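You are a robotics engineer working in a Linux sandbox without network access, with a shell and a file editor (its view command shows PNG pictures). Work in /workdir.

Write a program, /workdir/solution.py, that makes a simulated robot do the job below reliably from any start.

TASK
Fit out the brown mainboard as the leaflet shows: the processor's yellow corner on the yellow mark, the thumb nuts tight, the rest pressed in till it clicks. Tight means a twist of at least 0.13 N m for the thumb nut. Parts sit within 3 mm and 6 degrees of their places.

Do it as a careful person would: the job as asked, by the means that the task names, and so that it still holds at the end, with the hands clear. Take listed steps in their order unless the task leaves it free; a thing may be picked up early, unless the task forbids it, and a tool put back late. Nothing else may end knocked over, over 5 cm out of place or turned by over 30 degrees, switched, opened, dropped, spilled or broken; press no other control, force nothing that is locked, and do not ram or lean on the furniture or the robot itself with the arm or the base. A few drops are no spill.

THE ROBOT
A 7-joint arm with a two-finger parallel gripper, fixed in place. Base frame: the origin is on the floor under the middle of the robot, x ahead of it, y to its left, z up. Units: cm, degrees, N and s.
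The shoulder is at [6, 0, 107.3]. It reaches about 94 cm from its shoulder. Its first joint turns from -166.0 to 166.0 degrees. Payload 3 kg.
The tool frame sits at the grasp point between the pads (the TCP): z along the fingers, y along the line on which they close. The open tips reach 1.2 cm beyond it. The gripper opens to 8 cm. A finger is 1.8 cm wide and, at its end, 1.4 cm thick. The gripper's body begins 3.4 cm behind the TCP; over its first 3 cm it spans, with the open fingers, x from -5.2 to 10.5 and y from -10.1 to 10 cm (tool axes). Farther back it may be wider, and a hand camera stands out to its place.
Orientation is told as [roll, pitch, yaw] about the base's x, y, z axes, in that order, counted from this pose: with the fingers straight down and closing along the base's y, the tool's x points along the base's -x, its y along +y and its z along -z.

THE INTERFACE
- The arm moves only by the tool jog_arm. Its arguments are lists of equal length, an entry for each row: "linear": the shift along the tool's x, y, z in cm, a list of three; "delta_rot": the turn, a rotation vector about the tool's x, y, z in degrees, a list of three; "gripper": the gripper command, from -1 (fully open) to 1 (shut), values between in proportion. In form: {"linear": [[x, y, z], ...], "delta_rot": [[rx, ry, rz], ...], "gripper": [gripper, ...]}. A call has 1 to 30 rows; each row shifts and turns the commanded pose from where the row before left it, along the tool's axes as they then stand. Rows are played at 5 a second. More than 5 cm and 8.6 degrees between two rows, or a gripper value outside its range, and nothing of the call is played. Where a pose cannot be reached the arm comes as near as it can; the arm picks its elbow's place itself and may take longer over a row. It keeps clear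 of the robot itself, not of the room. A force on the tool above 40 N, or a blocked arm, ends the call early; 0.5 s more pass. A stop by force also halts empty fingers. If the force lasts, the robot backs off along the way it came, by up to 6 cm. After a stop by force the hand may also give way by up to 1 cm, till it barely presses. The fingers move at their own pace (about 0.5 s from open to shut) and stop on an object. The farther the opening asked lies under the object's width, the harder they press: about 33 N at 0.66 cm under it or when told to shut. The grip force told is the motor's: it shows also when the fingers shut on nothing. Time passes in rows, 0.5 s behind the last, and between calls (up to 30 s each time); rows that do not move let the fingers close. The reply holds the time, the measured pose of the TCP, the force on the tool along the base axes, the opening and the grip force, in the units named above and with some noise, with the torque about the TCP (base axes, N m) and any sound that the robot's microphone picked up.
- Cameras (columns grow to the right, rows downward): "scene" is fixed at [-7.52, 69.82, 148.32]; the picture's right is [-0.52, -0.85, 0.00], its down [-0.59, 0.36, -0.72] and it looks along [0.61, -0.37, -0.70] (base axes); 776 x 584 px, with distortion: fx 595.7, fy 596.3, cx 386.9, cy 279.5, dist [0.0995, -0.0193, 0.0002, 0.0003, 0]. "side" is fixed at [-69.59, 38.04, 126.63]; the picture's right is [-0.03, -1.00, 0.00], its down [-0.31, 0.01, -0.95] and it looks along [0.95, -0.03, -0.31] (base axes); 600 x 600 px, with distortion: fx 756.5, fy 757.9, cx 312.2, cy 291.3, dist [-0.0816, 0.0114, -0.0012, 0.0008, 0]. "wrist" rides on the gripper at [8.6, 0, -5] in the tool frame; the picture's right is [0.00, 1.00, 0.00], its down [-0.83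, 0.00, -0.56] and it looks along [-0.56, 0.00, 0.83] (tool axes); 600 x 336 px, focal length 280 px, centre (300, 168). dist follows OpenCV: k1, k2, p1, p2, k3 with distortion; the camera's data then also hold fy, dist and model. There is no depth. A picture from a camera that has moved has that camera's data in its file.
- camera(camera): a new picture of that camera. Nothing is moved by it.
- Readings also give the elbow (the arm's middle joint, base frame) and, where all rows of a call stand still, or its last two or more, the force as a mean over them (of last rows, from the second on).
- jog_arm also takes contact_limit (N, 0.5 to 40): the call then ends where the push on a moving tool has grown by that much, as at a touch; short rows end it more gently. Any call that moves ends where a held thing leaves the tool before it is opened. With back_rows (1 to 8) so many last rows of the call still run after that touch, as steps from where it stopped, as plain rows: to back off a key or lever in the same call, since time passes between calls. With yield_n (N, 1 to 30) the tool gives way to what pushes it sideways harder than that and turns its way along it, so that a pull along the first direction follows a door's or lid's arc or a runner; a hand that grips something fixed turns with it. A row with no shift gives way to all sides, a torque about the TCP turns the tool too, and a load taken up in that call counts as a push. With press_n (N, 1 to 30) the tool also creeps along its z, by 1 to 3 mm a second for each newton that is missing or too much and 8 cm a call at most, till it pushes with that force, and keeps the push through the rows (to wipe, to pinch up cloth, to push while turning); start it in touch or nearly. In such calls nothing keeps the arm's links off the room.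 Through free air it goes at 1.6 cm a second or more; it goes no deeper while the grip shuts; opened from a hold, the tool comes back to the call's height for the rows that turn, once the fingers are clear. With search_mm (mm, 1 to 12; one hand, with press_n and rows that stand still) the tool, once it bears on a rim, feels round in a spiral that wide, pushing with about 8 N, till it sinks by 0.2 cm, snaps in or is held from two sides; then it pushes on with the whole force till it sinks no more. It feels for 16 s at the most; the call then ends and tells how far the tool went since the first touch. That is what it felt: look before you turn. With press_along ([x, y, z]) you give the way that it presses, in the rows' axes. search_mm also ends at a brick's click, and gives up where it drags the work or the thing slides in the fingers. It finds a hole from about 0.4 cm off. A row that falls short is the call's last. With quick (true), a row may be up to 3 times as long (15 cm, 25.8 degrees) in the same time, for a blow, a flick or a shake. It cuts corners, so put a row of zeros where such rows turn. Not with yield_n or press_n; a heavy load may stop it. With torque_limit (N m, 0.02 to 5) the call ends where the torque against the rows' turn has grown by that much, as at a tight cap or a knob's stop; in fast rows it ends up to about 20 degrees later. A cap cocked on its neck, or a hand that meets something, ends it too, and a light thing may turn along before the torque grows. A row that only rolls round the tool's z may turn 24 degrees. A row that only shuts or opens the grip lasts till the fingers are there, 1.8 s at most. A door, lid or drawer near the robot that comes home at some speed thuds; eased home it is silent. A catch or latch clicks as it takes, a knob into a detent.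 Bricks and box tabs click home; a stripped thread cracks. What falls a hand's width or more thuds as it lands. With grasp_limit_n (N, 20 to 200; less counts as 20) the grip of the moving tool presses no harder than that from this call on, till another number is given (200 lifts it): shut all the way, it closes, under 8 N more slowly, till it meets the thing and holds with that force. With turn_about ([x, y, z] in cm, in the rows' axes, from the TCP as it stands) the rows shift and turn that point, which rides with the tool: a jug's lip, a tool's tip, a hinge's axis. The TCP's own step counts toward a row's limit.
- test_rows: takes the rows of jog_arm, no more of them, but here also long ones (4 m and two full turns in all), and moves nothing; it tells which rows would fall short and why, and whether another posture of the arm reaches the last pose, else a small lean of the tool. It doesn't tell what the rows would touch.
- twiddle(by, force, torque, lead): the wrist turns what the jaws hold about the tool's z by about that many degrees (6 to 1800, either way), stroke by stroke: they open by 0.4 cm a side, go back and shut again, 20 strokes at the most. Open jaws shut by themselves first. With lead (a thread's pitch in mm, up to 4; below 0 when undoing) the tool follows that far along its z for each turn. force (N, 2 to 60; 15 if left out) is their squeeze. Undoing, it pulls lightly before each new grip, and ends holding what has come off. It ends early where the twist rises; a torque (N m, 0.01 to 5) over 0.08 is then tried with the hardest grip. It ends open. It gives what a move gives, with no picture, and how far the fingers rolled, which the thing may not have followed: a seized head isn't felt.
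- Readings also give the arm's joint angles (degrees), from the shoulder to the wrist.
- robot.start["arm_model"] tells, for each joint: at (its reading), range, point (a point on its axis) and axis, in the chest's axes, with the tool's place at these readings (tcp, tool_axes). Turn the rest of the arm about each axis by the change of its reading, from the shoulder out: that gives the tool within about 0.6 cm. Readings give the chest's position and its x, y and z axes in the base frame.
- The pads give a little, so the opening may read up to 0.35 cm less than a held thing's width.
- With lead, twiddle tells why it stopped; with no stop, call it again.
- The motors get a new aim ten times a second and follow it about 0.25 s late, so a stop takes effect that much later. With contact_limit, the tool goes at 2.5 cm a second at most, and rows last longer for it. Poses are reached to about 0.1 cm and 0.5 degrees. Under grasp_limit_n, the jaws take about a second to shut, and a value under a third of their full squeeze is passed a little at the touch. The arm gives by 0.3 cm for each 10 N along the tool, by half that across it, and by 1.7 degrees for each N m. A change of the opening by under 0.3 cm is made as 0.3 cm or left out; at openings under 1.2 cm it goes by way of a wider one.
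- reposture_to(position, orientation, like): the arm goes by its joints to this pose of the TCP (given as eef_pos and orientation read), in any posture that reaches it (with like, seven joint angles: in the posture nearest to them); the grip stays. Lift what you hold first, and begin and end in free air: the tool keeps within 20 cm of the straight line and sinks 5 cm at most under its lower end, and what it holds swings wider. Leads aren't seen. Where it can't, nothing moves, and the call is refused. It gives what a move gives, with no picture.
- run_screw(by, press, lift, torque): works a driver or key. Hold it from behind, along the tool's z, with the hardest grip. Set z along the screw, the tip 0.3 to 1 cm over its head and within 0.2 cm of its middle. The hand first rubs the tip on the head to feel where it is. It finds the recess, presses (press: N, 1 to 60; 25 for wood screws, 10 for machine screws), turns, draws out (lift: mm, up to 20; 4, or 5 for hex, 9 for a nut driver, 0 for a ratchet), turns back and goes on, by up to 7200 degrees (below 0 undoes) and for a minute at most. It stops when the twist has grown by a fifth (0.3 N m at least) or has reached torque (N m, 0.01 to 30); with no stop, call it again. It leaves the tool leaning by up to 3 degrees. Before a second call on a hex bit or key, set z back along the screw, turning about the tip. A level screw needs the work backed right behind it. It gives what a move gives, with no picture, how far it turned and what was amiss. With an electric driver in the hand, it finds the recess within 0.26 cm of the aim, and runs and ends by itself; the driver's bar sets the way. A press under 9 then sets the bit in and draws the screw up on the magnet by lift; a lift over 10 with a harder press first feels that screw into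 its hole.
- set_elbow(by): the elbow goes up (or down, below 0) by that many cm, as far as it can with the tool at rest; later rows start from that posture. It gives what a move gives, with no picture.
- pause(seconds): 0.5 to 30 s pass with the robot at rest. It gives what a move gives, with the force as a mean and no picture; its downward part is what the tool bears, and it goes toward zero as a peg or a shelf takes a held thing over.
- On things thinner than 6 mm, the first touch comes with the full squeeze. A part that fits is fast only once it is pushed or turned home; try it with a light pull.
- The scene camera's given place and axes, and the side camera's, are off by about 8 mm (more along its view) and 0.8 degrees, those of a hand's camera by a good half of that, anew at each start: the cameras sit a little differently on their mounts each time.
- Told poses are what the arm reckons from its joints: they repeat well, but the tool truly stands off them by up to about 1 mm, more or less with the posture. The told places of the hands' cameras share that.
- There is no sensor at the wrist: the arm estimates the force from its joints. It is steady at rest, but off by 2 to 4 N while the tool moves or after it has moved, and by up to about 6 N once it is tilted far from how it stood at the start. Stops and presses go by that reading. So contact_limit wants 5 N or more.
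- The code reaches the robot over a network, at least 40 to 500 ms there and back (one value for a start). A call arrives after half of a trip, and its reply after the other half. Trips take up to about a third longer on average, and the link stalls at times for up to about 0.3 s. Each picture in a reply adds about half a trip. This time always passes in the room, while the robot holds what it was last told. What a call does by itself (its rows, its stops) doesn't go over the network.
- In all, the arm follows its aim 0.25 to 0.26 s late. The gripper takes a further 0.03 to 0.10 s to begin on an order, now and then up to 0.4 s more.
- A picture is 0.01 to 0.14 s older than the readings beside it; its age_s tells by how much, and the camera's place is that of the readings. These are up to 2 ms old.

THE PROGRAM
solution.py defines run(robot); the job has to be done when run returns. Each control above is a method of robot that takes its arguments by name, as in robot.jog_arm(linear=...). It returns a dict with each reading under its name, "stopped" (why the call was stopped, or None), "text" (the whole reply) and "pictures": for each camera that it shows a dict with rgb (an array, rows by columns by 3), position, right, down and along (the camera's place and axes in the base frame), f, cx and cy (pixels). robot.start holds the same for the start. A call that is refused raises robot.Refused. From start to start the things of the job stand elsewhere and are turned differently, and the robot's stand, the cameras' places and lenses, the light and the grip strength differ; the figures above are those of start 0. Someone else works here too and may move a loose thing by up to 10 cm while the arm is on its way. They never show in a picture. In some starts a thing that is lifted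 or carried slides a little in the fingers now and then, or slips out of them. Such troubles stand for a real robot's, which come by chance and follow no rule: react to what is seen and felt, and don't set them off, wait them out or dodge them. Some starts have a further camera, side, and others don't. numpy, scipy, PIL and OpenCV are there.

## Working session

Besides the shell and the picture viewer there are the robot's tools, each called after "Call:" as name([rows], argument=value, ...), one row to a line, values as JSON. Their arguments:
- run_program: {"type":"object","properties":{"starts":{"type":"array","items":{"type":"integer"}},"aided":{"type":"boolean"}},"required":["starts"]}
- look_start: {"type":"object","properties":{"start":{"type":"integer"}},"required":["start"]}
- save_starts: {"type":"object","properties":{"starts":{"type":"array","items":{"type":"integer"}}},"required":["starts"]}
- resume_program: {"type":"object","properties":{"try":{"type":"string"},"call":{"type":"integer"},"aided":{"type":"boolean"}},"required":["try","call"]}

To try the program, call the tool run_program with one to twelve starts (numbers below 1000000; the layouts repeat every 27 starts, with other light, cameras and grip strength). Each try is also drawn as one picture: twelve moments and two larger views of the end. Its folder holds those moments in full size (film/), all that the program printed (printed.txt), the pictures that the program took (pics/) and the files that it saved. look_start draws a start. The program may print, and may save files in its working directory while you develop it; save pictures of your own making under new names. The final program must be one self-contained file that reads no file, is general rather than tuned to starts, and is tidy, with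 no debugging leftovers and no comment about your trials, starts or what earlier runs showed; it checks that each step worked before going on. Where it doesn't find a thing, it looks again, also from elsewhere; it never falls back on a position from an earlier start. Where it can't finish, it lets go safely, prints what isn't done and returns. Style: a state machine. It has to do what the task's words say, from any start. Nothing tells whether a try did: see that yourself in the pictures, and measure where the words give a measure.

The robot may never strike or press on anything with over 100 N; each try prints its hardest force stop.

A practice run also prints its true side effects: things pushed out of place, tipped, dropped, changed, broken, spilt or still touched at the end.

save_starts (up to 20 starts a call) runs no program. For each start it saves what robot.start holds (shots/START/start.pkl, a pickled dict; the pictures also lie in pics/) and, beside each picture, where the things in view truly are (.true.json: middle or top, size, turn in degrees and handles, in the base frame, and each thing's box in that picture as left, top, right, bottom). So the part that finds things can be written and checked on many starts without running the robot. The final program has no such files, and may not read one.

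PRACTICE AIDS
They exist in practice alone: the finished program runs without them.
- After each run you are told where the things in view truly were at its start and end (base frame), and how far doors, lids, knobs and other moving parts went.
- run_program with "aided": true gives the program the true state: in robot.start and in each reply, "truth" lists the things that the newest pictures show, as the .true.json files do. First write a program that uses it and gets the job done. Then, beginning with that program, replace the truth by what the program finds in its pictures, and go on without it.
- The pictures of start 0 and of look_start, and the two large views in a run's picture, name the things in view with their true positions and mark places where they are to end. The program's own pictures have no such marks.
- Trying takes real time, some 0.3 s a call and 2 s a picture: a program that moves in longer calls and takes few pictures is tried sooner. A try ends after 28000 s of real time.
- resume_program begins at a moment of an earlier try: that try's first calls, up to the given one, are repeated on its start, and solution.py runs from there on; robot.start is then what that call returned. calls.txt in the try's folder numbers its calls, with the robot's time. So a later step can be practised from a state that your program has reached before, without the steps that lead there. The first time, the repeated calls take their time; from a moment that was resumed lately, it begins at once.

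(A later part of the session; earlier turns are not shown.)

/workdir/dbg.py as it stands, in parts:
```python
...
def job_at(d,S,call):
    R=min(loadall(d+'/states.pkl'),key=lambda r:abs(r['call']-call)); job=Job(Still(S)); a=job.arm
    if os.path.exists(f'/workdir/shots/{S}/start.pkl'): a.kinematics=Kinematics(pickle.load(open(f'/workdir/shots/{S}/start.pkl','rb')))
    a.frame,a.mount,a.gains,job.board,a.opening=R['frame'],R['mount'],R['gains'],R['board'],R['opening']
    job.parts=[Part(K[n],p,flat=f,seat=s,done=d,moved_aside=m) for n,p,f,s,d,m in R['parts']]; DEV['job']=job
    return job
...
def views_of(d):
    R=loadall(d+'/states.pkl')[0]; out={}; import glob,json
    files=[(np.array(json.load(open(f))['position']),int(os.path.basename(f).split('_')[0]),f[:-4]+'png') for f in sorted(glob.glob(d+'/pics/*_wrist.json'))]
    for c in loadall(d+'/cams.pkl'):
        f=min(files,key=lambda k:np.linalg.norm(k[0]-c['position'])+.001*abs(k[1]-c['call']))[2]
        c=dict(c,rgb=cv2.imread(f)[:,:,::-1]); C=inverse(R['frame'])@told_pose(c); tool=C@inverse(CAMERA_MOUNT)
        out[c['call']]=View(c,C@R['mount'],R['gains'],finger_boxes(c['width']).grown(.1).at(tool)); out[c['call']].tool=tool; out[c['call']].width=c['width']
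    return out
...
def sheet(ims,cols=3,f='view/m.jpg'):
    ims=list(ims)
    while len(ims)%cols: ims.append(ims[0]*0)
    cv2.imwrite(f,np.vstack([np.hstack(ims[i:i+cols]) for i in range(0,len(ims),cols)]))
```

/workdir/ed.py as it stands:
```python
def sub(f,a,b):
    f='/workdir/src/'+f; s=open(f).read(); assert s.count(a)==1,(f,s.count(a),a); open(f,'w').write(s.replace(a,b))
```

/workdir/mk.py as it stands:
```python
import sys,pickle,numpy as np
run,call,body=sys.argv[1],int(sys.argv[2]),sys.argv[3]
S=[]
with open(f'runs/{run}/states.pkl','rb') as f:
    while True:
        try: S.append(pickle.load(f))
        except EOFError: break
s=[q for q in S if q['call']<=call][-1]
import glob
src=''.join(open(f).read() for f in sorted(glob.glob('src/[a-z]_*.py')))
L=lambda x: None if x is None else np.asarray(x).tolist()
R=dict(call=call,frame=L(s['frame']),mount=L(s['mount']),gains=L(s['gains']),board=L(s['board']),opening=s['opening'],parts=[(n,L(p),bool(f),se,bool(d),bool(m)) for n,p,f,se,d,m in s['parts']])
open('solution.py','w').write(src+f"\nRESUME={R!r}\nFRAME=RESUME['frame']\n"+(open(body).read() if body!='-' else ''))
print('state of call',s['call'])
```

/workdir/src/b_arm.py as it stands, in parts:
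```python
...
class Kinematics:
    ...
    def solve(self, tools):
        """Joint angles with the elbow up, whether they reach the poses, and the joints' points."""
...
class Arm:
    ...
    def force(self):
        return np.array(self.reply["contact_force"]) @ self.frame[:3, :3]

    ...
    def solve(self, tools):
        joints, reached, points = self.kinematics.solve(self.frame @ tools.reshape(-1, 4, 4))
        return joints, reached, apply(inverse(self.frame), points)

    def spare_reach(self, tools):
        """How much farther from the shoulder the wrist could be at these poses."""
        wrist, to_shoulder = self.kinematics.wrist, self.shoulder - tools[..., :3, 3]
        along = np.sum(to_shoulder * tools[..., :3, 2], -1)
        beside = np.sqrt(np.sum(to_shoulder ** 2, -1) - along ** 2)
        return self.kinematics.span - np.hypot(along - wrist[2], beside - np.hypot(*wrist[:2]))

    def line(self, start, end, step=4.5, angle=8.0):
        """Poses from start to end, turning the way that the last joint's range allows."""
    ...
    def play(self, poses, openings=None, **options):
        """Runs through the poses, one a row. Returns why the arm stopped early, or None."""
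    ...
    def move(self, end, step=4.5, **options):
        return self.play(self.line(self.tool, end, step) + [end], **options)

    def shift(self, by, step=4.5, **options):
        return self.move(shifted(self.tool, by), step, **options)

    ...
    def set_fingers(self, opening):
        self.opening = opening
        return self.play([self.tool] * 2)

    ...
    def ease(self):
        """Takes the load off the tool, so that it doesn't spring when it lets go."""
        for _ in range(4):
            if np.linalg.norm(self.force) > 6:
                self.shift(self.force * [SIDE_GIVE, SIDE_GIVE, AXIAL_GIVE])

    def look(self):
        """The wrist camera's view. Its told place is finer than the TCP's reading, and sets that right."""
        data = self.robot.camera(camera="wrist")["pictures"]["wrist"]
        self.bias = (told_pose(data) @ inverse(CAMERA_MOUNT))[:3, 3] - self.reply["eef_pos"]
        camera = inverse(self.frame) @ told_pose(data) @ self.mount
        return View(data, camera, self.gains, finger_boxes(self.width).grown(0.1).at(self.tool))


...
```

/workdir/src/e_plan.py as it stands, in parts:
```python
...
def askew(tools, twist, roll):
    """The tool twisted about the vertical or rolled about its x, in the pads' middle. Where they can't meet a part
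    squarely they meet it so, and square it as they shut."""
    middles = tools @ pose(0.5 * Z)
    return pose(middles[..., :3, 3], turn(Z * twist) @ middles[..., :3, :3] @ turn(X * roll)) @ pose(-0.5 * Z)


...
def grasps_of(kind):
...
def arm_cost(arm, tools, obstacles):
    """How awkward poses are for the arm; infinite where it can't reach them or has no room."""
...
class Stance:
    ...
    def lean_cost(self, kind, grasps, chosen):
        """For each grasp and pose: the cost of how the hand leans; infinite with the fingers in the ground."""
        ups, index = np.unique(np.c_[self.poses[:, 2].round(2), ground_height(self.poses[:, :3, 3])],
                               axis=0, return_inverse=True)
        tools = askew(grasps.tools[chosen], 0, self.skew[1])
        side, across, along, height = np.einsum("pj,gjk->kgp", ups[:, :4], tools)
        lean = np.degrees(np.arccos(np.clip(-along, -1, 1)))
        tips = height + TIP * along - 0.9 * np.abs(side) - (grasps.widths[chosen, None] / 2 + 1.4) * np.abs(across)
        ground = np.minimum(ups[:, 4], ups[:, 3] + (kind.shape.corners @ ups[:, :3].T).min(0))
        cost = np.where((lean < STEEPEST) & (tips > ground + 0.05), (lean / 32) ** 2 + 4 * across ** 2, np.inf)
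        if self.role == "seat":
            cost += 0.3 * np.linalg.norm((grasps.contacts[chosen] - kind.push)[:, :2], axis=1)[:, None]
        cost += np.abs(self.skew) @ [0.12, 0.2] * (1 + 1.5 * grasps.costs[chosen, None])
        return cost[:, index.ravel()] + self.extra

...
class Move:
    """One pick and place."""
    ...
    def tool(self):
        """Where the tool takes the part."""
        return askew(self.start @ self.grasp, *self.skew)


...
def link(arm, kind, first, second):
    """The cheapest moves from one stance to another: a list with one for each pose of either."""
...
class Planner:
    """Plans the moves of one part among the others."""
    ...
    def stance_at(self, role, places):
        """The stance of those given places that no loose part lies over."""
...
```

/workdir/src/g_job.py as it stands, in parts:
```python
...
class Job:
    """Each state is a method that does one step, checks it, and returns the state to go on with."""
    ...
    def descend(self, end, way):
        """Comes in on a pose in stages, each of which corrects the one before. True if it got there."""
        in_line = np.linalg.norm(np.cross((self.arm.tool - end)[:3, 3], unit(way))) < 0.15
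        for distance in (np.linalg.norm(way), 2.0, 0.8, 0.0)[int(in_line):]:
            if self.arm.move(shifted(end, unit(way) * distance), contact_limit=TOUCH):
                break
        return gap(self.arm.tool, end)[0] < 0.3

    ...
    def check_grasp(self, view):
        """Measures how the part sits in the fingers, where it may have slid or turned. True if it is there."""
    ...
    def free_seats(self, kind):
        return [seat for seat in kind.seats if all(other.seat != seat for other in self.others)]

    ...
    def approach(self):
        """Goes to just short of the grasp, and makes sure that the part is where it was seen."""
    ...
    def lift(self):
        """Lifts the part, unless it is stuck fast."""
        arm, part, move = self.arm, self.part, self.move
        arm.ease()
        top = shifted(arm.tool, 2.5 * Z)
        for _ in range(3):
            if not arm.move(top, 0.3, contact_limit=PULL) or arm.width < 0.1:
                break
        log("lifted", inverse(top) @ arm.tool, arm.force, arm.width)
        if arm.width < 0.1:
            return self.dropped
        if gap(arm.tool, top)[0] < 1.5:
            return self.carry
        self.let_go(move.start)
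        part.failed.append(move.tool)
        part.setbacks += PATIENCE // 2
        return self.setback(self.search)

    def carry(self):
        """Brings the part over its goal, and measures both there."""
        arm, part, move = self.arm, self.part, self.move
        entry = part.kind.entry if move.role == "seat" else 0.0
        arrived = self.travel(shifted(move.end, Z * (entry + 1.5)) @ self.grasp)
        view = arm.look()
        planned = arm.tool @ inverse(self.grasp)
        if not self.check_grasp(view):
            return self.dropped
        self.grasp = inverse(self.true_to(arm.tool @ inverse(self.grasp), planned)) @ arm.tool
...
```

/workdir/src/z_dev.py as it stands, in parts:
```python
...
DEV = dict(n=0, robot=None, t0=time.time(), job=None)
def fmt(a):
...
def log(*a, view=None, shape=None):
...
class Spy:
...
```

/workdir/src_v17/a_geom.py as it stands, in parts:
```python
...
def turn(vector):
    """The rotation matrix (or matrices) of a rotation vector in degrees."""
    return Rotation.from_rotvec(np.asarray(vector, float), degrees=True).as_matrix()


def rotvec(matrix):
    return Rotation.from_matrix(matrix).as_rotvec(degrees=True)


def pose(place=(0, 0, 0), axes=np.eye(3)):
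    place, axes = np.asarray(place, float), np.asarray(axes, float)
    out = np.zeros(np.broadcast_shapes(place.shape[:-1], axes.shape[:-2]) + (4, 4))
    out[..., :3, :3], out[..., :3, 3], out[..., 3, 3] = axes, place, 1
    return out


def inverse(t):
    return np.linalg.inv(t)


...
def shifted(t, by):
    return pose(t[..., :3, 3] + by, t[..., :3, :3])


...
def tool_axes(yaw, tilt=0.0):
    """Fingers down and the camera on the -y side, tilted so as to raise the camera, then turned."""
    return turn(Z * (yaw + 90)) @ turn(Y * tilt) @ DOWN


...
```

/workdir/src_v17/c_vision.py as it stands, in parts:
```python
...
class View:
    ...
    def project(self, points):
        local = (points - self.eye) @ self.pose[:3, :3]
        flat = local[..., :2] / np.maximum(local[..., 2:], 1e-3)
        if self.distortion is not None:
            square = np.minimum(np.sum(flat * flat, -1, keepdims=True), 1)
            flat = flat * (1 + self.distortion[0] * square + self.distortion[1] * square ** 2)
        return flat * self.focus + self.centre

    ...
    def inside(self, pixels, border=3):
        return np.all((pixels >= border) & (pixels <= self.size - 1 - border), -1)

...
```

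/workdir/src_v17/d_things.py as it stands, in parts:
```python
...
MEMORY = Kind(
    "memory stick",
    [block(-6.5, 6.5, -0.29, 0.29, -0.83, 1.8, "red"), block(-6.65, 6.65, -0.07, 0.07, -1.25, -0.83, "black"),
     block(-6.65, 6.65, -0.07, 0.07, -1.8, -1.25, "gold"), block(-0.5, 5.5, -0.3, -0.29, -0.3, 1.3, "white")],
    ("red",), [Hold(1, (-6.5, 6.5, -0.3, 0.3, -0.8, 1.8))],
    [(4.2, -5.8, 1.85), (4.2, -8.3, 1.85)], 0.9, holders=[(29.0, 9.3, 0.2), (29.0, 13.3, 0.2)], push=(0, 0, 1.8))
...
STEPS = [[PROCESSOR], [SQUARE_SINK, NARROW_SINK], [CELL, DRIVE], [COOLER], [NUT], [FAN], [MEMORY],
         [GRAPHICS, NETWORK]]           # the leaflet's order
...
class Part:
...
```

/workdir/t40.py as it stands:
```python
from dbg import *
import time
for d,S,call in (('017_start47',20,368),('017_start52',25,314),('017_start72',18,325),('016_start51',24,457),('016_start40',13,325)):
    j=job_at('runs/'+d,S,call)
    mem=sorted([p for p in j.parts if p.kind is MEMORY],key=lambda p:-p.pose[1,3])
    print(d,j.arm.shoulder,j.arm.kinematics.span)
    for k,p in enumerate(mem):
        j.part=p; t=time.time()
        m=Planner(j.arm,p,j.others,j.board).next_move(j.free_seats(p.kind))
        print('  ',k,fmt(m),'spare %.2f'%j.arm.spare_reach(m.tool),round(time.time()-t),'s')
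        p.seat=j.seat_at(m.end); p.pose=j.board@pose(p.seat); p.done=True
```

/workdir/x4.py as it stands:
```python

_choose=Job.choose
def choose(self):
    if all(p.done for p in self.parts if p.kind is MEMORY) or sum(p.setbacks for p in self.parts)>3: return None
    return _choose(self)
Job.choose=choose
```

```bash
cd /workdir && export OMP_NUM_THREADS=1 && cat > t42.py <<'E'
from dbg import *
for d,S,c in (('017_start52',25,314),('017_start72',18,325),('017_start47',20,368)):
  j=job_at('runs/'+d,S,c); print(d)
  p=max([p for p in j.parts if p.kind is MEMORY],key=lambda p:p.pose[1,3]); j.part=p
  P=Planner(j.arm,p,j.others,j.board); start=P.stance_at('start',[p.pose]); goal=P.stance_at('seat',[j.board@pose(s) for s in j.free_seats(MEMORY)])
  for tw in (0,3,5,7,9,12,14,17,19,22,26):
    start.skew=(tw,0)
    m=min(link(j.arm,MEMORY,start,goal)[0],key=lambda m:m.cost)
    if np.isfinite(m.cost):
      G=grasps_of(MEMORY); k=np.argmin(np.abs(G.tools-m.grasp).sum((1,2)))
      print('  ',fmt(m),'spare %.2f'%j.arm.spare_reach(m.tool),'gcost %.2f'%G.costs[k],'arm %.1f'%arm_cost(j.arm,m.tool[None],P.obstacles)[0], j.arm.solve(m.tool)[0].round())
E
python t42.py
```

```text
017_start52
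   cost 13.3 skew (5, 0) w 0.6 at [-5.37  0.    2.29] lean 37 yaw 95 -> seat [ 4.2 -8.3  1.8] lean 38 yaw 90 spare 0.13 gcost 2.44 arm 3.1 [[ 31.  81. -10.  36. -32.  54. -92.]]
   cost 10.4 skew (7, 0) w 0.6 at [-4.85  0.    1.62] lean 37 yaw 97 -> seat [ 4.2 -8.3  1.8] lean 38 yaw 90 spare 0.18 gcost 0.66 arm 2.8 [[ 31.  81. -10.  37. -32.  51. -94.]]
   cost 9.4 skew (9, 0) w 0.6 at [-3.53  0.    1.63] lean 37 yaw 99 -> seat [ 4.2 -8.3  1.8] lean 38 yaw 90 spare 0.10 gcost 0.51 arm 3.2 [[ 29.  82. -11.  36. -31.  49. -96.]]
   cost 8.4 skew (12, 0) w 0.6 at [-3.53  0.    1.63] lean 37 yaw 102 -> seat [ 4.2 -8.3  1.8] lean 38 yaw 90 spare 0.55 gcost 0.51 arm 1.6 [[ 30.  79. -11.  42. -32.  45. -97.]]
   cost 8.2 skew (14, 0) w 0.6 at [-3.45  0.    1.53] lean 37 yaw 104 -> seat [ 4.2 -8.3  1.8] lean 38 yaw 90 spare 0.80 gcost 0.48 arm 1.1 [[ 30.  78. -11.  45. -32.  42. -99.]]
   cost 8.2 skew (17, 0) w 0.6 at [-2.21  0.    1.64] lean 37 yaw 107 -> seat [ 4.2 -8.3  1.8] lean 38 yaw 90 spare 0.81 gcost 0.37 arm 1.0 [[  29.   78.  -12.   45.  -31.   39. -102.]]
   cost 8.3 skew (19, 0) w 0.6 at [-3.02  0.    1.29] lean 30 yaw 109 -> seat [ 4.2 -8.3  1.8] lean 30 yaw 90 spare 0.46 gcost 0.38 arm 1.7 [[  27.   79.   -8.   42.  -23.   43. -113.]]
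   cost 8.4 skew (22, 0) w 0.6 at [-1.97  0.    1.69] lean 30 yaw 112 -> seat [ 4.2 -8.3  1.8] lean 30 yaw 90 spare 0.48 gcost 0.34 arm 1.6 [[  26.   79.   -8.   42.  -22.   41. -117.]]
   cost 8.5 skew (26, 0) w 0.6 at [-1.97  0.    1.69] lean 30 yaw 116 -> seat [ 4.2 -8.3  1.8] lean 30 yaw 90 spare 0.85 gcost 0.34 arm 0.9 [[  26.   77.   -8.   46.  -21.   37. -121.]]
017_start72
   cost 7.9 skew (0, 0) w 0.6 at [-6.08  0.    2.15] lean 30 yaw 90 -> seat [ 4.4 -8.3  1.8] lean 30 yaw 90 spare 0.32 gcost 2.00 arm 2.0 [[ 22.  79.  -8.  40. -26.  52. -99.]]
   cost 7.9 skew (3, 0) w 0.6 at [-3.6   0.    1.72] lean 38 yaw 93 -> seat [ 4.4 -8.3  1.8] lean 38 yaw 90 spare 0.18 gcost 0.64 arm 2.8 [[ 22.  82. -11.  37. -31.  48. -97.]]
   cost 7.2 skew (5, 0) w 0.6 at [-3.53  0.    1.63] lean 38 yaw 95 -> seat [ 4.4 -8.3  1.8] lean 38 yaw 90 spare 0.43 gcost 0.51 arm 1.9 [[ 22.  80. -11.  41. -31.  45. -98.]]
   cost 7.0 skew (7, 0) w 0.6 at [-3.53  0.    1.63] lean 38 yaw 97 -> seat [ 4.4 -8.3  1.8] lean 38 yaw 90 spare 0.71 gcost 0.51 arm 1.2 [[ 22.  79. -11.  44. -32.  42. -99.]]
   cost 7.0 skew (9, 0) w 0.6 at [-3.45  0.    1.53] lean 38 yaw 99 -> seat [ 4.4 -8.3  1.8] lean 38 yaw 90 spare 0.92 gcost 0.48 arm 0.9 [[  22.   78.  -12.   46.  -32.   39. -101.]]
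   cost 7.2 skew (12, 0) w 0.6 at [-3.45  0.    1.53] lean 38 yaw 102 -> seat [ 4.4 -8.3  1.8] lean 38 yaw 90 spare 1.30 gcost 0.48 arm 0.4 [[  22.   76.  -12.   49.  -32.   36. -103.]]
   cost 7.3 skew (14, 0) w 0.6 at [-3.2  0.   1.6] lean 30 yaw 104 -> seat [ 4.4 -8.3  1.8] lean 30 yaw 90 spare 0.62 gcost 0.46 arm 1.3 [[  19.   78.   -8.   44.  -23.   41. -115.]]
   cost 7.3 skew (17, 0) w 0.6 at [-3.02  0.    1.29] lean 30 yaw 107 -> seat [ 4.4 -8.3  1.8] lean 30 yaw 90 spare 0.75 gcost 0.38 arm 1.0 [[  19.   78.   -8.   45.  -22.   38. -118.]]
   cost 7.4 skew (19, 0) w 0.6 at [-3.02  0.    1.29] lean 30 yaw 109 -> seat [ 4.4 -8.3  1.8] lean 30 yaw 90 spare 0.93 gcost 0.38 arm 0.8 [[  19.   77.   -8.   47.  -21.   36. -120.]]
   cost 7.8 skew (22, 0) w 0.6 at [-1.97  0.    1.69] lean 30 yaw 112 -> seat [ 4.4 -8.3  1.8] lean 30 yaw 90 spare 0.77 gcost 0.34 arm 1.0 [[  18.   78.   -8.   45.  -20.   35. -125.]]
   cost 8.3 skew (26, 0) w 0.6 at [-1.97  0.    1.69] lean 30 yaw 116 -> seat [ 4.4 -8.3  1.8] lean 30 yaw 90 spare 1.06 gcost 0.34 arm 0.6 [[  17.   76.   -7.   48.  -19.   32. -130.]]
017_start47
   cost 16.9 skew (14, 0) w 0.6 at [-4.36  0.    2.07] lean 45 yaw 104 -> seat [ 4.2 -5.8  1.8] lean 45 yaw 90 spare 0.15 gcost 1.80 arm 3.2 [[ 28.  84. -15.  36. -37.  42. -95.]]
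   cost 12.3 skew (17, 0) w 0.6 at [-3.93  0.    1.65] lean 45 yaw 107 -> seat [ 4.2 -5.8  1.8] lean 45 yaw 90 spare 0.32 gcost 0.57 arm 2.5 [[ 28.  83. -15.  39. -37.  38. -97.]]
   cost 12.1 skew (19, 0) w 0.6 at [-3.93  0.    1.65] lean 45 yaw 109 -> seat [ 4.2 -5.8  1.8] lean 45 yaw 90 spare 0.58 gcost 0.57 arm 1.7 [[ 28.  81. -16.  42. -37.  35. -98.]]
   cost 12.2 skew (22, 0) w 0.6 at [-3.53  0.    1.63] lean 38 yaw 112 -> seat [ 4.2 -8.3  1.8] lean 38 yaw 90 spare 0.15 gcost 0.51 arm 2.9 [[  25.   83.  -11.   37.  -27.   37. -112.]]
   cost 11.9 skew (26, 0) w 0.6 at [-3.53  0.    1.63] lean 38 yaw 116 -> seat [ 4.2 -8.3  1.8] lean 38 yaw 90 spare 0.55 gcost 0.51 arm 1.6 [[  25.   81.  -12.   42.  -27.   32. -115.]]
```

```bash
cd /workdir && cat > x3.py <<'E'

def run(robot):
    DEV['robot']=Spy(robot); DEV['job']=j=Job(DEV['robot']); arm=j.arm
    R=RESUME; K={k.name:k for st in STEPS for k in st}; A=lambda x:None if x is None else np.array(x)
    arm.frame,arm.mount,arm.gains,j.board=A(R['frame']),A(R['mount']),A(R['gains']),A(R['board'])
    j.parts=[Part(K[n],A(p),flat=f,seat=s,done=d,moved_aside=m) for n,p,f,s,d,m in R['parts']]
    p=j.part=max([p for p in j.parts if p.kind is MEMORY],key=lambda p:p.pose[1,3])
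    for x,z,lean,tw,pitch in VARIANTS:
        g=pose([x,0,z],tool_axes(90,lean))
        j.grasp=None; j.move=m=Move(1,g,0.6,p.pose,j.board@pose(MEMORY.seats[1]),'seat',(tw,0))
        nxt=j.approach()
        if nxt!=j.take: print('approach failed',x,z,lean,tw); continue
        ok=j.descend(m.tool,j.way); arm.set_fingers(0.0)
        print((x,z,lean,tw),ok,'width',arm.width,'off',fmt(inverse(m.tool)@arm.tool),arm.force.round())
        arm.ease(); t0=arm.tool; out=[]
        j.grasp=inverse(m.start)@askew(arm.tool,-tw,0)
        for h in np.arange(0.4,4.1,0.4):
            arm.move(pose(t0[:3,3]+Z*h,turn(-Y*pitch*min(h/1.2,1))@t0[:3,:3])); out.append(f"{(arm.tool-t0)[2,3]:.1f}:{arm.width:.2f}/{arm.force.round()}")
            if arm.width<0.1: break
        print('   ',' '.join(out))
        v=arm.look(); g0=j.grasp
        if j.check_grasp(v): print('    part moved in hand',fmt(g0@inverse(j.grasp)))
        if arm.width>0.1: return
        arm.set_fingers(2.5); arm.shift(j.way)
VARIANTS=[(-3.5,1.63,37.5,12,6)]
E
python mk.py 017_start52 314 x3.py
```

```text
state of call 314
```

Call:
resume_program(try="017_start52", call=314)

```text
start 52: the program ran to its end; ended at 878 s after 19 calls; force stops 0; side effects: mb ram1 is still touched; picture: runs/028_start52/film.png
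truly, at the start (base frame, cm): processor middle [63.6, 19.1, 74.4], turned -45.0 degrees; finned cooler middle [72.8, 23.3, 75.0], turned -45.0 degrees; thumb nut middle [65.3, 13.6, 75.3], turned 150.0 degrees; thumb nut middle [76.7, 35.6, 75.3], turned 68.0 degrees; thumb nut middle [73.3, 6.8, 75.3], turned 89.0 degrees; thumb nut middle [87.7, 12.3, 75.3], turned 114.0 degrees; orange fan middle [82.4, 16.3, 74.1], turned -119.0 degrees; memory stick middle [84.7, 24.6, 75.2], turned -45.0 degrees; memory stick middle [87.5, 27.4, 75.2], turned -45.0 degrees; graphics card middle [43.9, 53.5, 76.8], turned -45.0 degrees; network card middle [29.8, 67.2, 74.1], turned -104.0 degrees; blue drive middle [44.4, 65.3, 74.0], turned 59.0 degrees; square heat sink middle [37.2, 58.8, 74.1], turned -108.0 degrees; narrow heat sink middle [25.3, 55.0, 74.4], turned 97.0 degrees; coin cell middle [34.3, 47.7, 74.4], turned -45.0 degrees; brown mainboard middle [57.6, 38.5, 75.7], turned -45.0 degrees
truly, at the end (base frame, cm): processor middle [62.8, 36.5, 75.5], turned -45.0 degrees; finned cooler middle [62.9, 36.4, 77.3], turned -45.0 degrees; thumb nut middle [62.8, 31.0, 78.1], turned 152.0 degrees; thumb nut middle [57.3, 36.5, 78.1], turned 5.0 degrees; thumb nut middle [62.8, 42.0, 78.1], turned 93.0 degrees; thumb nut middle [68.3, 36.4, 78.1], turned 109.0 degrees; orange fan middle [62.9, 36.4, 79.0], turned -135.0 degrees; memory stick middle [84.7, 24.6, 75.2], turned -45.0 degrees; memory stick middle [87.1, 27.7, 77.6], turned -43.0 degrees; graphics card middle [43.9, 53.5, 76.8], turned -45.0 degrees; network card middle [29.9, 67.3, 74.1], turned -103.0 degrees; blue drive middle [58.2, 42.3, 75.6], turned -45.0 degrees; square heat sink middle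 [46.4, 39.7, 75.7], turned -45.0 degrees; narrow heat sink middle [67.0, 32.2, 76.0], turned -46.0 degrees; coin cell middle [49.1, 36.1, 76.0], turned -47.0 degrees; computer mouse middle [92.8, 42.1, 74.1], turned -49.0 degrees
(-3.5, 1.63, 37.5, 12) True width 0.92 off [ 0.02  0.07 -0.03]r[-0.5 -0.2  1.2] [ 1.  7. -3.]
    0.1:0.89/[ 2.  5. -7.] 0.2:0.92/[  1.  10. -17.] 2.1:0.78/[ 2. -1. -2.] 2.0:0.81/[ 7. -2.  4.] 1.6:0.82/[ 6. -5.  0.] 2.1:0.79/[ 4. -5. -3.] 2.8:0.79/[ 5. -5. -4.] 3.0:0.79/[ 8. -7. -7.] 3.6:0.75/[ 9. -5. -8.] 3.9:0.73/[ 13.  -5. -10.]
    part moved in hand [ 0. -0.  0.]r[0. 0. 0.]
```

```bash
cd /workdir && ls runs/028_start52 runs/028_start52/pics runs/028_start52/film; tail -8 runs/028_start52/log.txt | cut -c1-220
```

```text
runs/028_start52:
calls.txt
cams.pkl
film
film.png
log.txt
o001.jpg
o002.jpg
pics
printed.txt
replies.txt
solution.py

runs/028_start52/film:
00_845s.png
01_845s.png
02_845s.png
03_845s.png
04_845s.png
05_845s.png
06_878s.png
07_878s.png
08_878s.png
09_878s.png
10_878s.png
11_878s.png

runs/028_start52/pics:
364_wrist.json
364_wrist.png
381_wrist.json
381_wrist.png
2 t852 #1 hover [sup 0.93 col 0.78 m 1.89 flat  at [28.9 13.4  0.2] up [-0. -0.  1.]] d [-0.17  0.09 -0.01]r[ 0.1 -0.  -0.1]
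2 t852  hover2 [sup 0.93 col 0.79 m 2.00 flat  at [28.9 13.4  0.2] up [-0.  0.  1.]] d [-0.17  0.1  -0.01]r[ 0.2 -0.  -0.1]
19 t877 #2 in hand [sup 0.08 n 175 at [29.11 13.96  4.47]] d [ 0.01 -0.04 -0.  ]r[ 0.   0.  -0.1] 0 0.08 0.73
```

View /workdir/runs/028_start52/film.png

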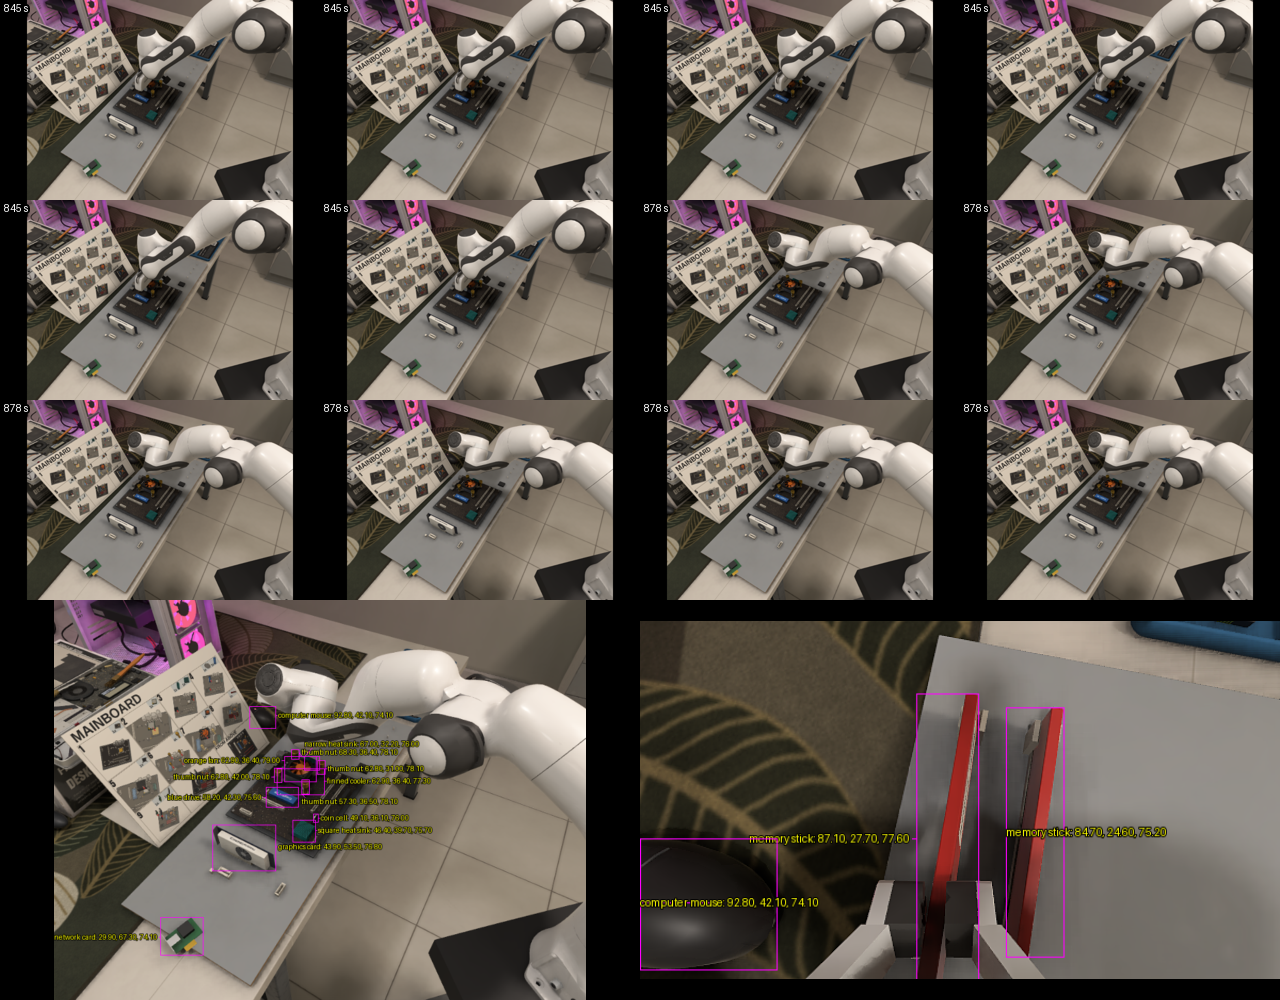

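```bash
cd /workdir && ls runs/017_start72/pics | tail -12; grep -n "camera" runs/017_start72/calls.txt | tail -14; python - <<'E'
import cv2,glob
f=sorted(glob.glob('runs/017_start72/pics/*wrist.png'))
print(f[-12:])
E
cat t37.py
```

```text
444_wrist.json
444_wrist.png
452_wrist.json
452_wrist.png
469_wrist.json
469_wrist.png
476_wrist.json
476_wrist.png
493_wrist.json
493_wrist.png
500_wrist.json
500_wrist.png
353:353 923.9 s camera
360:360 940.5 s camera
383:383 972.5 s camera
385:385 975.7 s camera
387:387 980.8 s camera
389:389 985.4 s camera
391:391 992.1 s camera
393:393 997.2 s camera
395:395 1009.4 s camera
402:402 1026.4 s camera
419:419 1053.2 s camera
426:426 1069.0 s camera
442:442 1094.7 s camera
449:449 1113.1 s camera
['runs/017_start72/pics/432_wrist.png', 'runs/017_start72/pics/434_wrist.png', 'runs/017_start72/pics/436_wrist.png', 'runs/017_start72/pics/438_wrist.png', 'runs/017_start72/pics/440_wrist.png', 'runs/017_start72/pics/442_wrist.png', 'runs/017_start72/pics/444_wrist.png', 'runs/017_start72/pics/452_wrist.png', 'runs/017_start72/pics/469_wrist.png', 'runs/017_start72/pics/476_wrist.png', 'runs/017_start72/pics/493_wrist.png', 'runs/017_start72/pics/500_wrist.png']
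from dbg import *
d=sys.argv[1]; V=views_of('runs/'+d)
ims=[]
for c in sys.argv[2:]:
    v=V[int(c)]; im=(255*np.clip(v.image/200,0,1)**.7).astype(np.uint8)[:,:,::-1].copy(); cv2.putText(im,c,(4,16),0,.55,(0,255,255),1,cv2.LINE_AA); ims.append(im)
sheet(ims,3)
```

```bash
cd /workdir && export OMP_NUM_THREADS=1 && cat > t43.py <<'E'
from dbg import *
out=[]
for d,lo in (('017_start47',460),('017_start52',356)):
    V=views_of('runs/'+d)
    for c,v in V.items():
        if c<lo: continue
        for P in ((23,9.3,-.5),(35,9.3,-.5),(23,13.3,-.5),(35,13.3,-.5)):
            P=np.array(P); px=v.project(P)
            if v.inside(px) and px[1]<270: out.append((np.linalg.norm(v.eye-P),d,c,tuple(P),px,v))
out.sort(key=lambda e:e[0]); ims=[]
for dist,d,c,P,px,v in out[:12]:
    im=(255*np.clip(v.image/200,0,1)**.7).astype(np.uint8)[:,:,::-1]
    A=np.array([[4,0,200-4*px[0]],[0,4,150-4*px[1]]],float); im=cv2.warpAffine(im,A,(400,300),flags=cv2.INTER_CUBIC)
    cv2.putText(im,f"{d[-2:]} {c} {P[0]:.0f},{P[1]:.0f} eye {(v.eye-P).round()}",(4,16),0,.45,(0,255,255),1,cv2.LINE_AA); ims.append(im)
sheet(ims,4)
E
python t43.py
```

```text
(no output)
```

View /workdir/view/m.jpg

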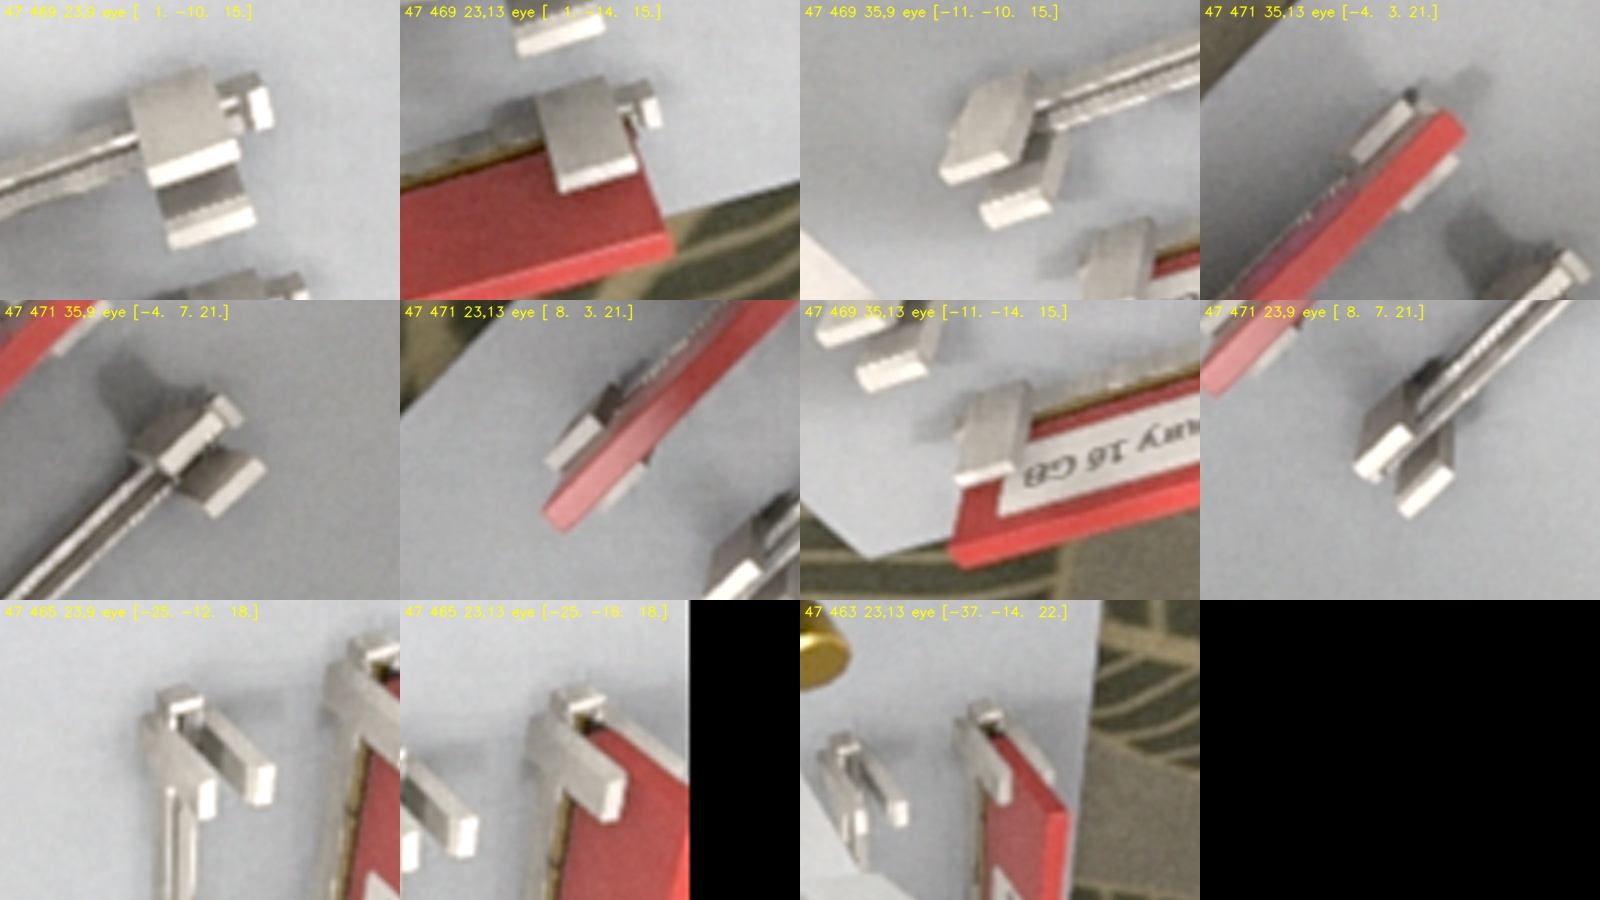

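```bash
cd /workdir && cat > x3.py <<'E'

def run(robot):
    DEV['robot']=Spy(robot); DEV['job']=j=Job(DEV['robot']); arm=j.arm
    R=RESUME; K={k.name:k for st in STEPS for k in st}; A=lambda x:None if x is None else np.array(x)
    arm.frame,arm.mount,arm.gains,j.board=A(R['frame']),A(R['mount']),A(R['gains']),A(R['board'])
    j.parts=[Part(K[n],A(p),flat=f,seat=s,done=d,moved_aside=m) for n,p,f,s,d,m in R['parts']]
    p=j.part=max([p for p in j.parts if p.kind is MEMORY],key=lambda p:p.pose[1,3])
    for x,z,lean,tw,draw in VARIANTS:
        g=pose([x,0,z],tool_axes(90,lean))
        j.grasp=None; j.move=m=Move(1,g,0.6,p.pose,j.board@pose(MEMORY.seats[1]),'seat',(tw,0))
        nxt=j.approach()
        if nxt!=j.take: print('approach failed',x,z,lean,tw); continue
        ok=j.descend(m.tool,j.way); arm.set_fingers(0.0)
        print((x,z,lean,tw),ok,'width',arm.width,'off',fmt(inverse(m.tool)@arm.tool),arm.force.round())
        t0=cmd=m.tool; out=[]
        j.grasp=inverse(m.start)@askew(arm.tool,-tw,0)
        way=[(0,.5),(0,1.0),(0,1.4)]+[(s,1.4) for s in np.arange(1,7)/6]+[(1,2.2),(1,3.2)]
        for s,h in way:
            aim=shifted(askew(t0,-tw*s,0),Z*h-X*draw*s)
            step=inverse(cmd)@aim; cmd=aim
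            arm.call('jog_arm',linear=[(step[:3,3]/2).tolist()]*2,delta_rot=[(rotvec(step[:3,:3])/2).tolist()]*2,gripper=[1,1])
            out.append(f"{(arm.tool-t0)[:3,3].round(1)} sp{arm.spare_reach(aim):.1f} {arm.width:.2f}/{arm.force.round()}")
            if arm.width<0.1: break
        print('   ','\n    '.join(out))
        v=arm.look(); g0=j.grasp
        if j.check_grasp(v): print('    part moved in hand',fmt(g0@inverse(j.grasp)))
        if arm.width>0.1: return
        arm.set_fingers(2.5); arm.shift(j.way)
VARIANTS=[(-3.5,1.63,37.5,12,4.0)]
E
python mk.py 017_start52 314 x3.py
```

```text
state of call 314
```

Call:
resume_program(try="017_start52", call=314)

```text
start 52: the program ran to its end; ended at 878 s after 19 calls; force stops 0; side effects: mb ram1 is still touched; picture: runs/029_start52/film.png
truly, at the start (base frame, cm): processor middle [63.6, 19.1, 74.4], turned -45.0 degrees; finned cooler middle [72.8, 23.3, 75.0], turned -45.0 degrees; thumb nut middle [65.3, 13.6, 75.3], turned 150.0 degrees; thumb nut middle [76.7, 35.6, 75.3], turned 68.0 degrees; thumb nut middle [73.3, 6.8, 75.3], turned 89.0 degrees; thumb nut middle [87.7, 12.3, 75.3], turned 114.0 degrees; orange fan middle [82.4, 16.3, 74.1], turned -119.0 degrees; memory stick middle [84.7, 24.6, 75.2], turned -45.0 degrees; memory stick middle [87.5, 27.4, 75.2], turned -45.0 degrees; graphics card middle [43.9, 53.5, 76.8], turned -45.0 degrees; network card middle [29.8, 67.2, 74.1], turned -104.0 degrees; blue drive middle [44.4, 65.3, 74.0], turned 59.0 degrees; square heat sink middle [37.2, 58.8, 74.1], turned -108.0 degrees; narrow heat sink middle [25.3, 55.0, 74.4], turned 97.0 degrees; coin cell middle [34.3, 47.7, 74.4], turned -45.0 degrees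; brown mainboard middle [57.6, 38.5, 75.7], turned -45.0 degrees
truly, at the end (base frame, cm): processor middle [62.7, 36.5, 75.5], turned -45.0 degrees; finned cooler middle [62.8, 36.4, 77.3], turned -45.0 degrees; thumb nut middle [62.7, 30.9, 78.1], turned 152.0 degrees; thumb nut middle [57.2, 36.5, 78.1], turned 5.0 degrees; thumb nut middle [62.7, 42.0, 78.1], turned 93.0 degrees; thumb nut middle [68.2, 36.4, 78.1], turned 109.0 degrees; orange fan middle [62.8, 36.4, 79.0], turned -136.0 degrees; memory stick middle [84.6, 24.6, 75.2], turned -45.0 degrees; memory stick middle [85.3, 29.7, 77.8], turned -45.0 degrees; graphics card middle [43.8, 53.5, 76.8], turned -45.0 degrees; network card middle [29.8, 67.3, 74.1], turned -105.0 degrees; blue drive middle [58.1, 42.3, 75.6], turned -45.0 degrees; square heat sink middle [46.3, 39.7, 75.7], turned -45.0 degrees; narrow heat sink middle [66.9, 32.2, 76.0], turned -46.0 degrees; coin cell middle [49.0, 36.1, 76.0], turned -47.0 degrees; computer mouse middle [92.8, 42.1, 74.1], turned -49.0 degrees
(-3.5, 1.63, 37.5, 12) True width 0.92 off [-0.    0.07  0.04]r[-0.8  0.   0.8] [ 2.  7. -3.]
    [ 0.  -0.1 -0. ] sp0.6 0.92/[  3.   9. -10.]
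    [ 0.  -0.1  0.1] sp0.7 0.90/[  4.  14. -16.]
    [ 0.  -0.2  0.3] sp0.8 0.92/[  5.  14. -22.]
    [-0.  -0.2  0.5] sp0.7 0.82/[ 14.  17. -17.]
    [-0.4 -0.3  0.8] sp0.5 0.73/[ 21.  17. -13.]
    [-1.8 -0.1  1.3] sp0.4 0.65/[ 5.  3. -4.]
    [-2.5 -0.1  1.3] sp0.2 0.54/[ 3. -2. -3.]
    [-3.2 -0.   1.3] sp0.0 0.53/[ 2. -2. -3.]
    [-3.9 -0.   1.4] sp-0.2 0.53/[ 2. -2. -2.]
    [-4.   0.1  2.1] sp-0.0 0.53/[-0.  2. -3.]
    [-4.   0.1  3.1] sp0.1 0.53/[-0.  0. -3.]
    part moved in hand [ 0.39 -0.16 -0.46]r[-1.1 -3.8 -1.8]
```

```bash
cd /workdir && export OMP_NUM_THREADS=1 && python - <<'E'
from ed import sub
sub('e_plan.py',"np.abs(self.skew) @ [0.12, 0.2] * (1","np.abs(self.skew) @ [0.15, 0.4] * (1")
sub('g_job.py',"""        top = shifted(arm.tool, 2.5 * Z)
""","""        top = shifted(arm.tool, 2.5 * Z)
        if part.kind is MEMORY and part.flat and any(move.skew):
            top = self.draw_out()
""")
sub('g_job.py','''    def carry(self):
''','''    def draw_out(self):
        """A stick that is held askew binds in its holder. So it is raised over the holder's end stop, and drawn
        lengthwise out of the far cheeks. Returns the pose to lift it to from there."""
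        arm, move = self.arm, self.move
        raised = shifted(arm.tool, 1.5 * Z)
        drawn = shifted(raised, move.start[:3, 0] * 3.0 * np.sign(move.grasp[0, 3]))
        arm.play(arm.line(arm.tool, raised, 0.25) + arm.line(raised, drawn, 0.3) + [drawn])
        log("drawn", inverse(drawn) @ arm.tool, arm.force, arm.width)
        return shifted(drawn, 2 * Z)

    def carry(self):
''')
E
./build.sh; python t40.py; python mk.py 017_start52 314 x4.py
```

```text
2182 solution.py
017_start47 [-14.16 -63.81  32.27] 71.71230925602761
   0 cost 13.2 skew (19, 0) w 0.6 at [-3.93  0.    1.65] lean 45 yaw 109 -> seat [ 4.2 -5.8  1.8] lean 45 yaw 90 spare 0.58 1 s
   1 cost 5.9 skew (0, 0) w 0.6 at [-4.67  0.    1.92] lean 30 yaw 90 -> seat [ 4.2 -8.3  1.8] lean 30 yaw 90 spare 0.69 0 s
017_start52 [ -9.22 -63.82  32.26] 71.70116548262249
   0 cost 8.9 skew (14, 0) w 0.6 at [-3.45  0.    1.53] lean 37 yaw 104 -> seat [ 4.2 -8.3  1.8] lean 38 yaw 90 spare 0.80 1 s
   1 cost 3.3 skew (0, 0) w 0.6 at [-3.93  0.    1.64] lean 15 yaw 90 -> seat [ 4.2 -5.8  1.8] lean 15 yaw 90 spare 0.87 0 s
017_start72 [-19.27 -58.79  32.22] 71.7056187544708
   0 cost 7.4 skew (9, 0) w 0.6 at [-3.45  0.    1.53] lean 38 yaw 99 -> seat [ 4.4 -8.3  1.8] lean 38 yaw 90 spare 0.92 1 s
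   1 cost 3.2 skew (0, 0) w 0.6 at [-3.93  0.    1.64] lean 15 yaw 90 -> seat [ 4.4 -5.8  1.8] lean 15 yaw 90 spare 1.00 0 s
016_start51 [ -9.25 -63.69  32.24] 71.69621769999982
   0 cost 8.7 skew (14, 0) w 0.6 at [-3.45  0.    1.53] lean 38 yaw 104 -> seat [ 4.2 -8.3  1.8] lean 38 yaw 90 spare 0.89 1 s
   1 cost 3.1 skew (0, 0) w 0.6 at [-3.93  0.    1.64] lean 15 yaw 90 -> seat [ 4.2 -5.8  1.8] lean 15 yaw 90 spare 1.00 0 s
016_start40 [  0.93 -63.76  32.31] 71.70679561820106
   0 cost 3.7 skew (0, 0) w 0.6 at [-4.21  0.    1.67] lean 23 yaw 90 -> seat [ 4.2 -8.3  1.8] lean 23 yaw 90 spare 0.76 0 s
   1 cost 0.8 skew (0, 0) w 0.6 at [-0.12  0.    1.42] lean 8 yaw 90 -> seat [ 4.2 -5.8  1.8] lean 8 yaw 90 spare 2.31 0 s
state of call 314
```

Call:
resume_program(try="017_start52", call=314)

```text
start 52: the program ran to its end; ended at 1094 s after 78 calls; force stops 0; side effects: none; picture: runs/030_start52/film.png
truly, at the start (base frame, cm): processor middle [63.6, 19.1, 74.4], turned -45.0 degrees; finned cooler middle [72.8, 23.3, 75.0], turned -45.0 degrees; thumb nut middle [65.3, 13.6, 75.3], turned 150.0 degrees; thumb nut middle [76.7, 35.6, 75.3], turned 68.0 degrees; thumb nut middle [73.3, 6.8, 75.3], turned 89.0 degrees; thumb nut middle [87.7, 12.3, 75.3], turned 114.0 degrees; orange fan middle [82.4, 16.3, 74.1], turned -119.0 degrees; memory stick middle [84.7, 24.6, 75.2], turned -45.0 degrees; memory stick middle [87.5, 27.4, 75.2], turned -45.0 degrees; graphics card middle [43.9, 53.5, 76.8], turned -45.0 degrees; network card middle [29.8, 67.2, 74.1], turned -104.0 degrees; blue drive middle [44.4, 65.3, 74.0], turned 59.0 degrees; square heat sink middle [37.2, 58.8, 74.1], turned -108.0 degrees; narrow heat sink middle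 [25.3, 55.0, 74.4], turned 97.0 degrees; coin cell middle [34.3, 47.7, 74.4], turned -45.0 degrees; brown mainboard middle [57.6, 38.5, 75.7], turned -45.0 degrees
truly, at the end (base frame, cm): processor middle [62.5, 36.3, 75.5], turned -46.0 degrees; finned cooler middle [62.6, 36.3, 77.3], turned -46.0 degrees; thumb nut middle [62.4, 30.8, 78.1], turned 152.0 degrees; thumb nut middle [57.0, 36.4, 78.1], turned 5.0 degrees; thumb nut middle [62.6, 41.8, 78.1], turned 93.0 degrees; thumb nut middle [68.0, 36.3, 78.1], turned 109.0 degrees; orange fan middle [62.6, 36.3, 79.0], turned -136.0 degrees; memory stick middle [84.3, 24.4, 75.2], turned -45.0 degrees; memory stick middle [87.2, 27.2, 75.2], turned -45.0 degrees; graphics card middle [43.7, 53.5, 76.8], turned -45.0 degrees; network card middle [29.8, 67.3, 74.1], turned -106.0 degrees; blue drive middle [57.9, 42.2, 75.6], turned -45.0 degrees; square heat sink middle [46.1, 39.6, 75.7], turned -46.0 degrees; narrow heat sink middle [66.7, 32.0, 76.0], turned -46.0 degrees; coin cell middle [48.8, 36.0, 76.0], turned -47.0 degrees; computer mouse middle [92.8, 42.1, 74.1], turned -49.0 degrees
real 329 setbacks [('memory stick', 4)]
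```

```bash
cd /workdir && grep -vE "sight|hover|==" runs/030_start52/log.txt | cut -c1-200; grep -A3 -E "^(6|7|8|9|10) " runs/030_start52/replies.txt | cut -c1-420 | head -12
```

```text
314 t0  plan memory stick cost 8.9 skew (14, 0) w 0.6 at [-3.45  0.    1.53] lean 37 yaw 104 -> seat [ 4.2 -8.3  1.8] lean 38 yaw 90
321 t865  shut 1.00 0.60 [-1.21  2.19 -0.8 ] [ 0.02  0.02 -0.07]r[-1.   0.1  0.7]
322 t869  !! stopped in row 14: the held thing left the tool; the commanded pose is now the measured one
322 t869  drawn [ 0.88 -0.01  0.45]r[ 0.8  0.3 -0.8] [-1.56  0.7  -0.5 ] 0.00
323 t872  lifted [0.05 0.1  0.01]r[ 0.1 -0.1 -0. ] [-0.14  0.71 -1.9 ] 0.00
334 t905  plan memory stick cost 8.7 skew (14, 0) w 0.6 at [-3.38  0.    1.44] lean 38 yaw 104 -> seat [ 4.2 -8.3  1.8] lean 38 yaw 90
340 t933  shut 0.99 0.60 [ 1.54  6.79 -0.91] [ 0.08  0.03 -0.08]r[-1.2 -0.   0.9]
342 t938  !! stopped in row 14: the held thing left the tool; the commanded pose is now the measured one
342 t938  drawn [ 0.76 -0.09  0.31]r[ 1.3  0.3 -0.7] [-1.2   0.92  0.3 ] 0.00
343 t941  lifted [0.05 0.02 0.09]r[-0.2 -0.   0.1] [-0.5   0.78 -2.  ] 0.00
354 t974  plan memory stick cost 8.6 skew (14, 0) w 0.6 at [-2.21  0.    1.64] lean 38 yaw 104 -> seat [ 4.2 -8.3  1.8] lean 38 yaw 90
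360 t1000  shut 0.99 0.60 [ 0.83  6.08 -1.4 ] [-0.01  0.01  0.  ]r[-1.  -0.   1.2]
363 t1006  !! stopped in row 13: the held thing left the tool; the commanded pose is now the measured one
363 t1006  drawn [0.95 0.14 0.62]r[ 0.9  0.3 -1. ] [0.21 1.63 0.4 ] 0.00
364 t1009  lifted [ 0.02 -0.02  0.01]r[-0.  -0.1  0.2] [ 0.42  1.84 -2.5 ] 0.00
374 t1035  plan memory stick cost 8.9 skew (14, 0) w 0.6 at [-2.21  0.    1.64] lean 38 yaw 104 -> seat [ 4.2 -8.3  1.8] lean 38 yaw 90
380 t1062  shut 1.00 0.60 [ 1.05  5.16 -1.8 ] [-0.04  0.01 -0.1 ]r[-1.1  0.   0.9]
381 t1066  !! stopped in row 12: the held thing left the tool; the commanded pose is now the measured one
381 t1066  drawn [1.03 0.22 0.69]r[ 0.9  0.  -1. ] [ 0.42  2.26 -0.3 ] 0.00
382 t1068  lifted [0.02 0.   0.07]r[-0.  -0.   0.2] [ 0.7   2.26 -0.3 ] 0.00
```

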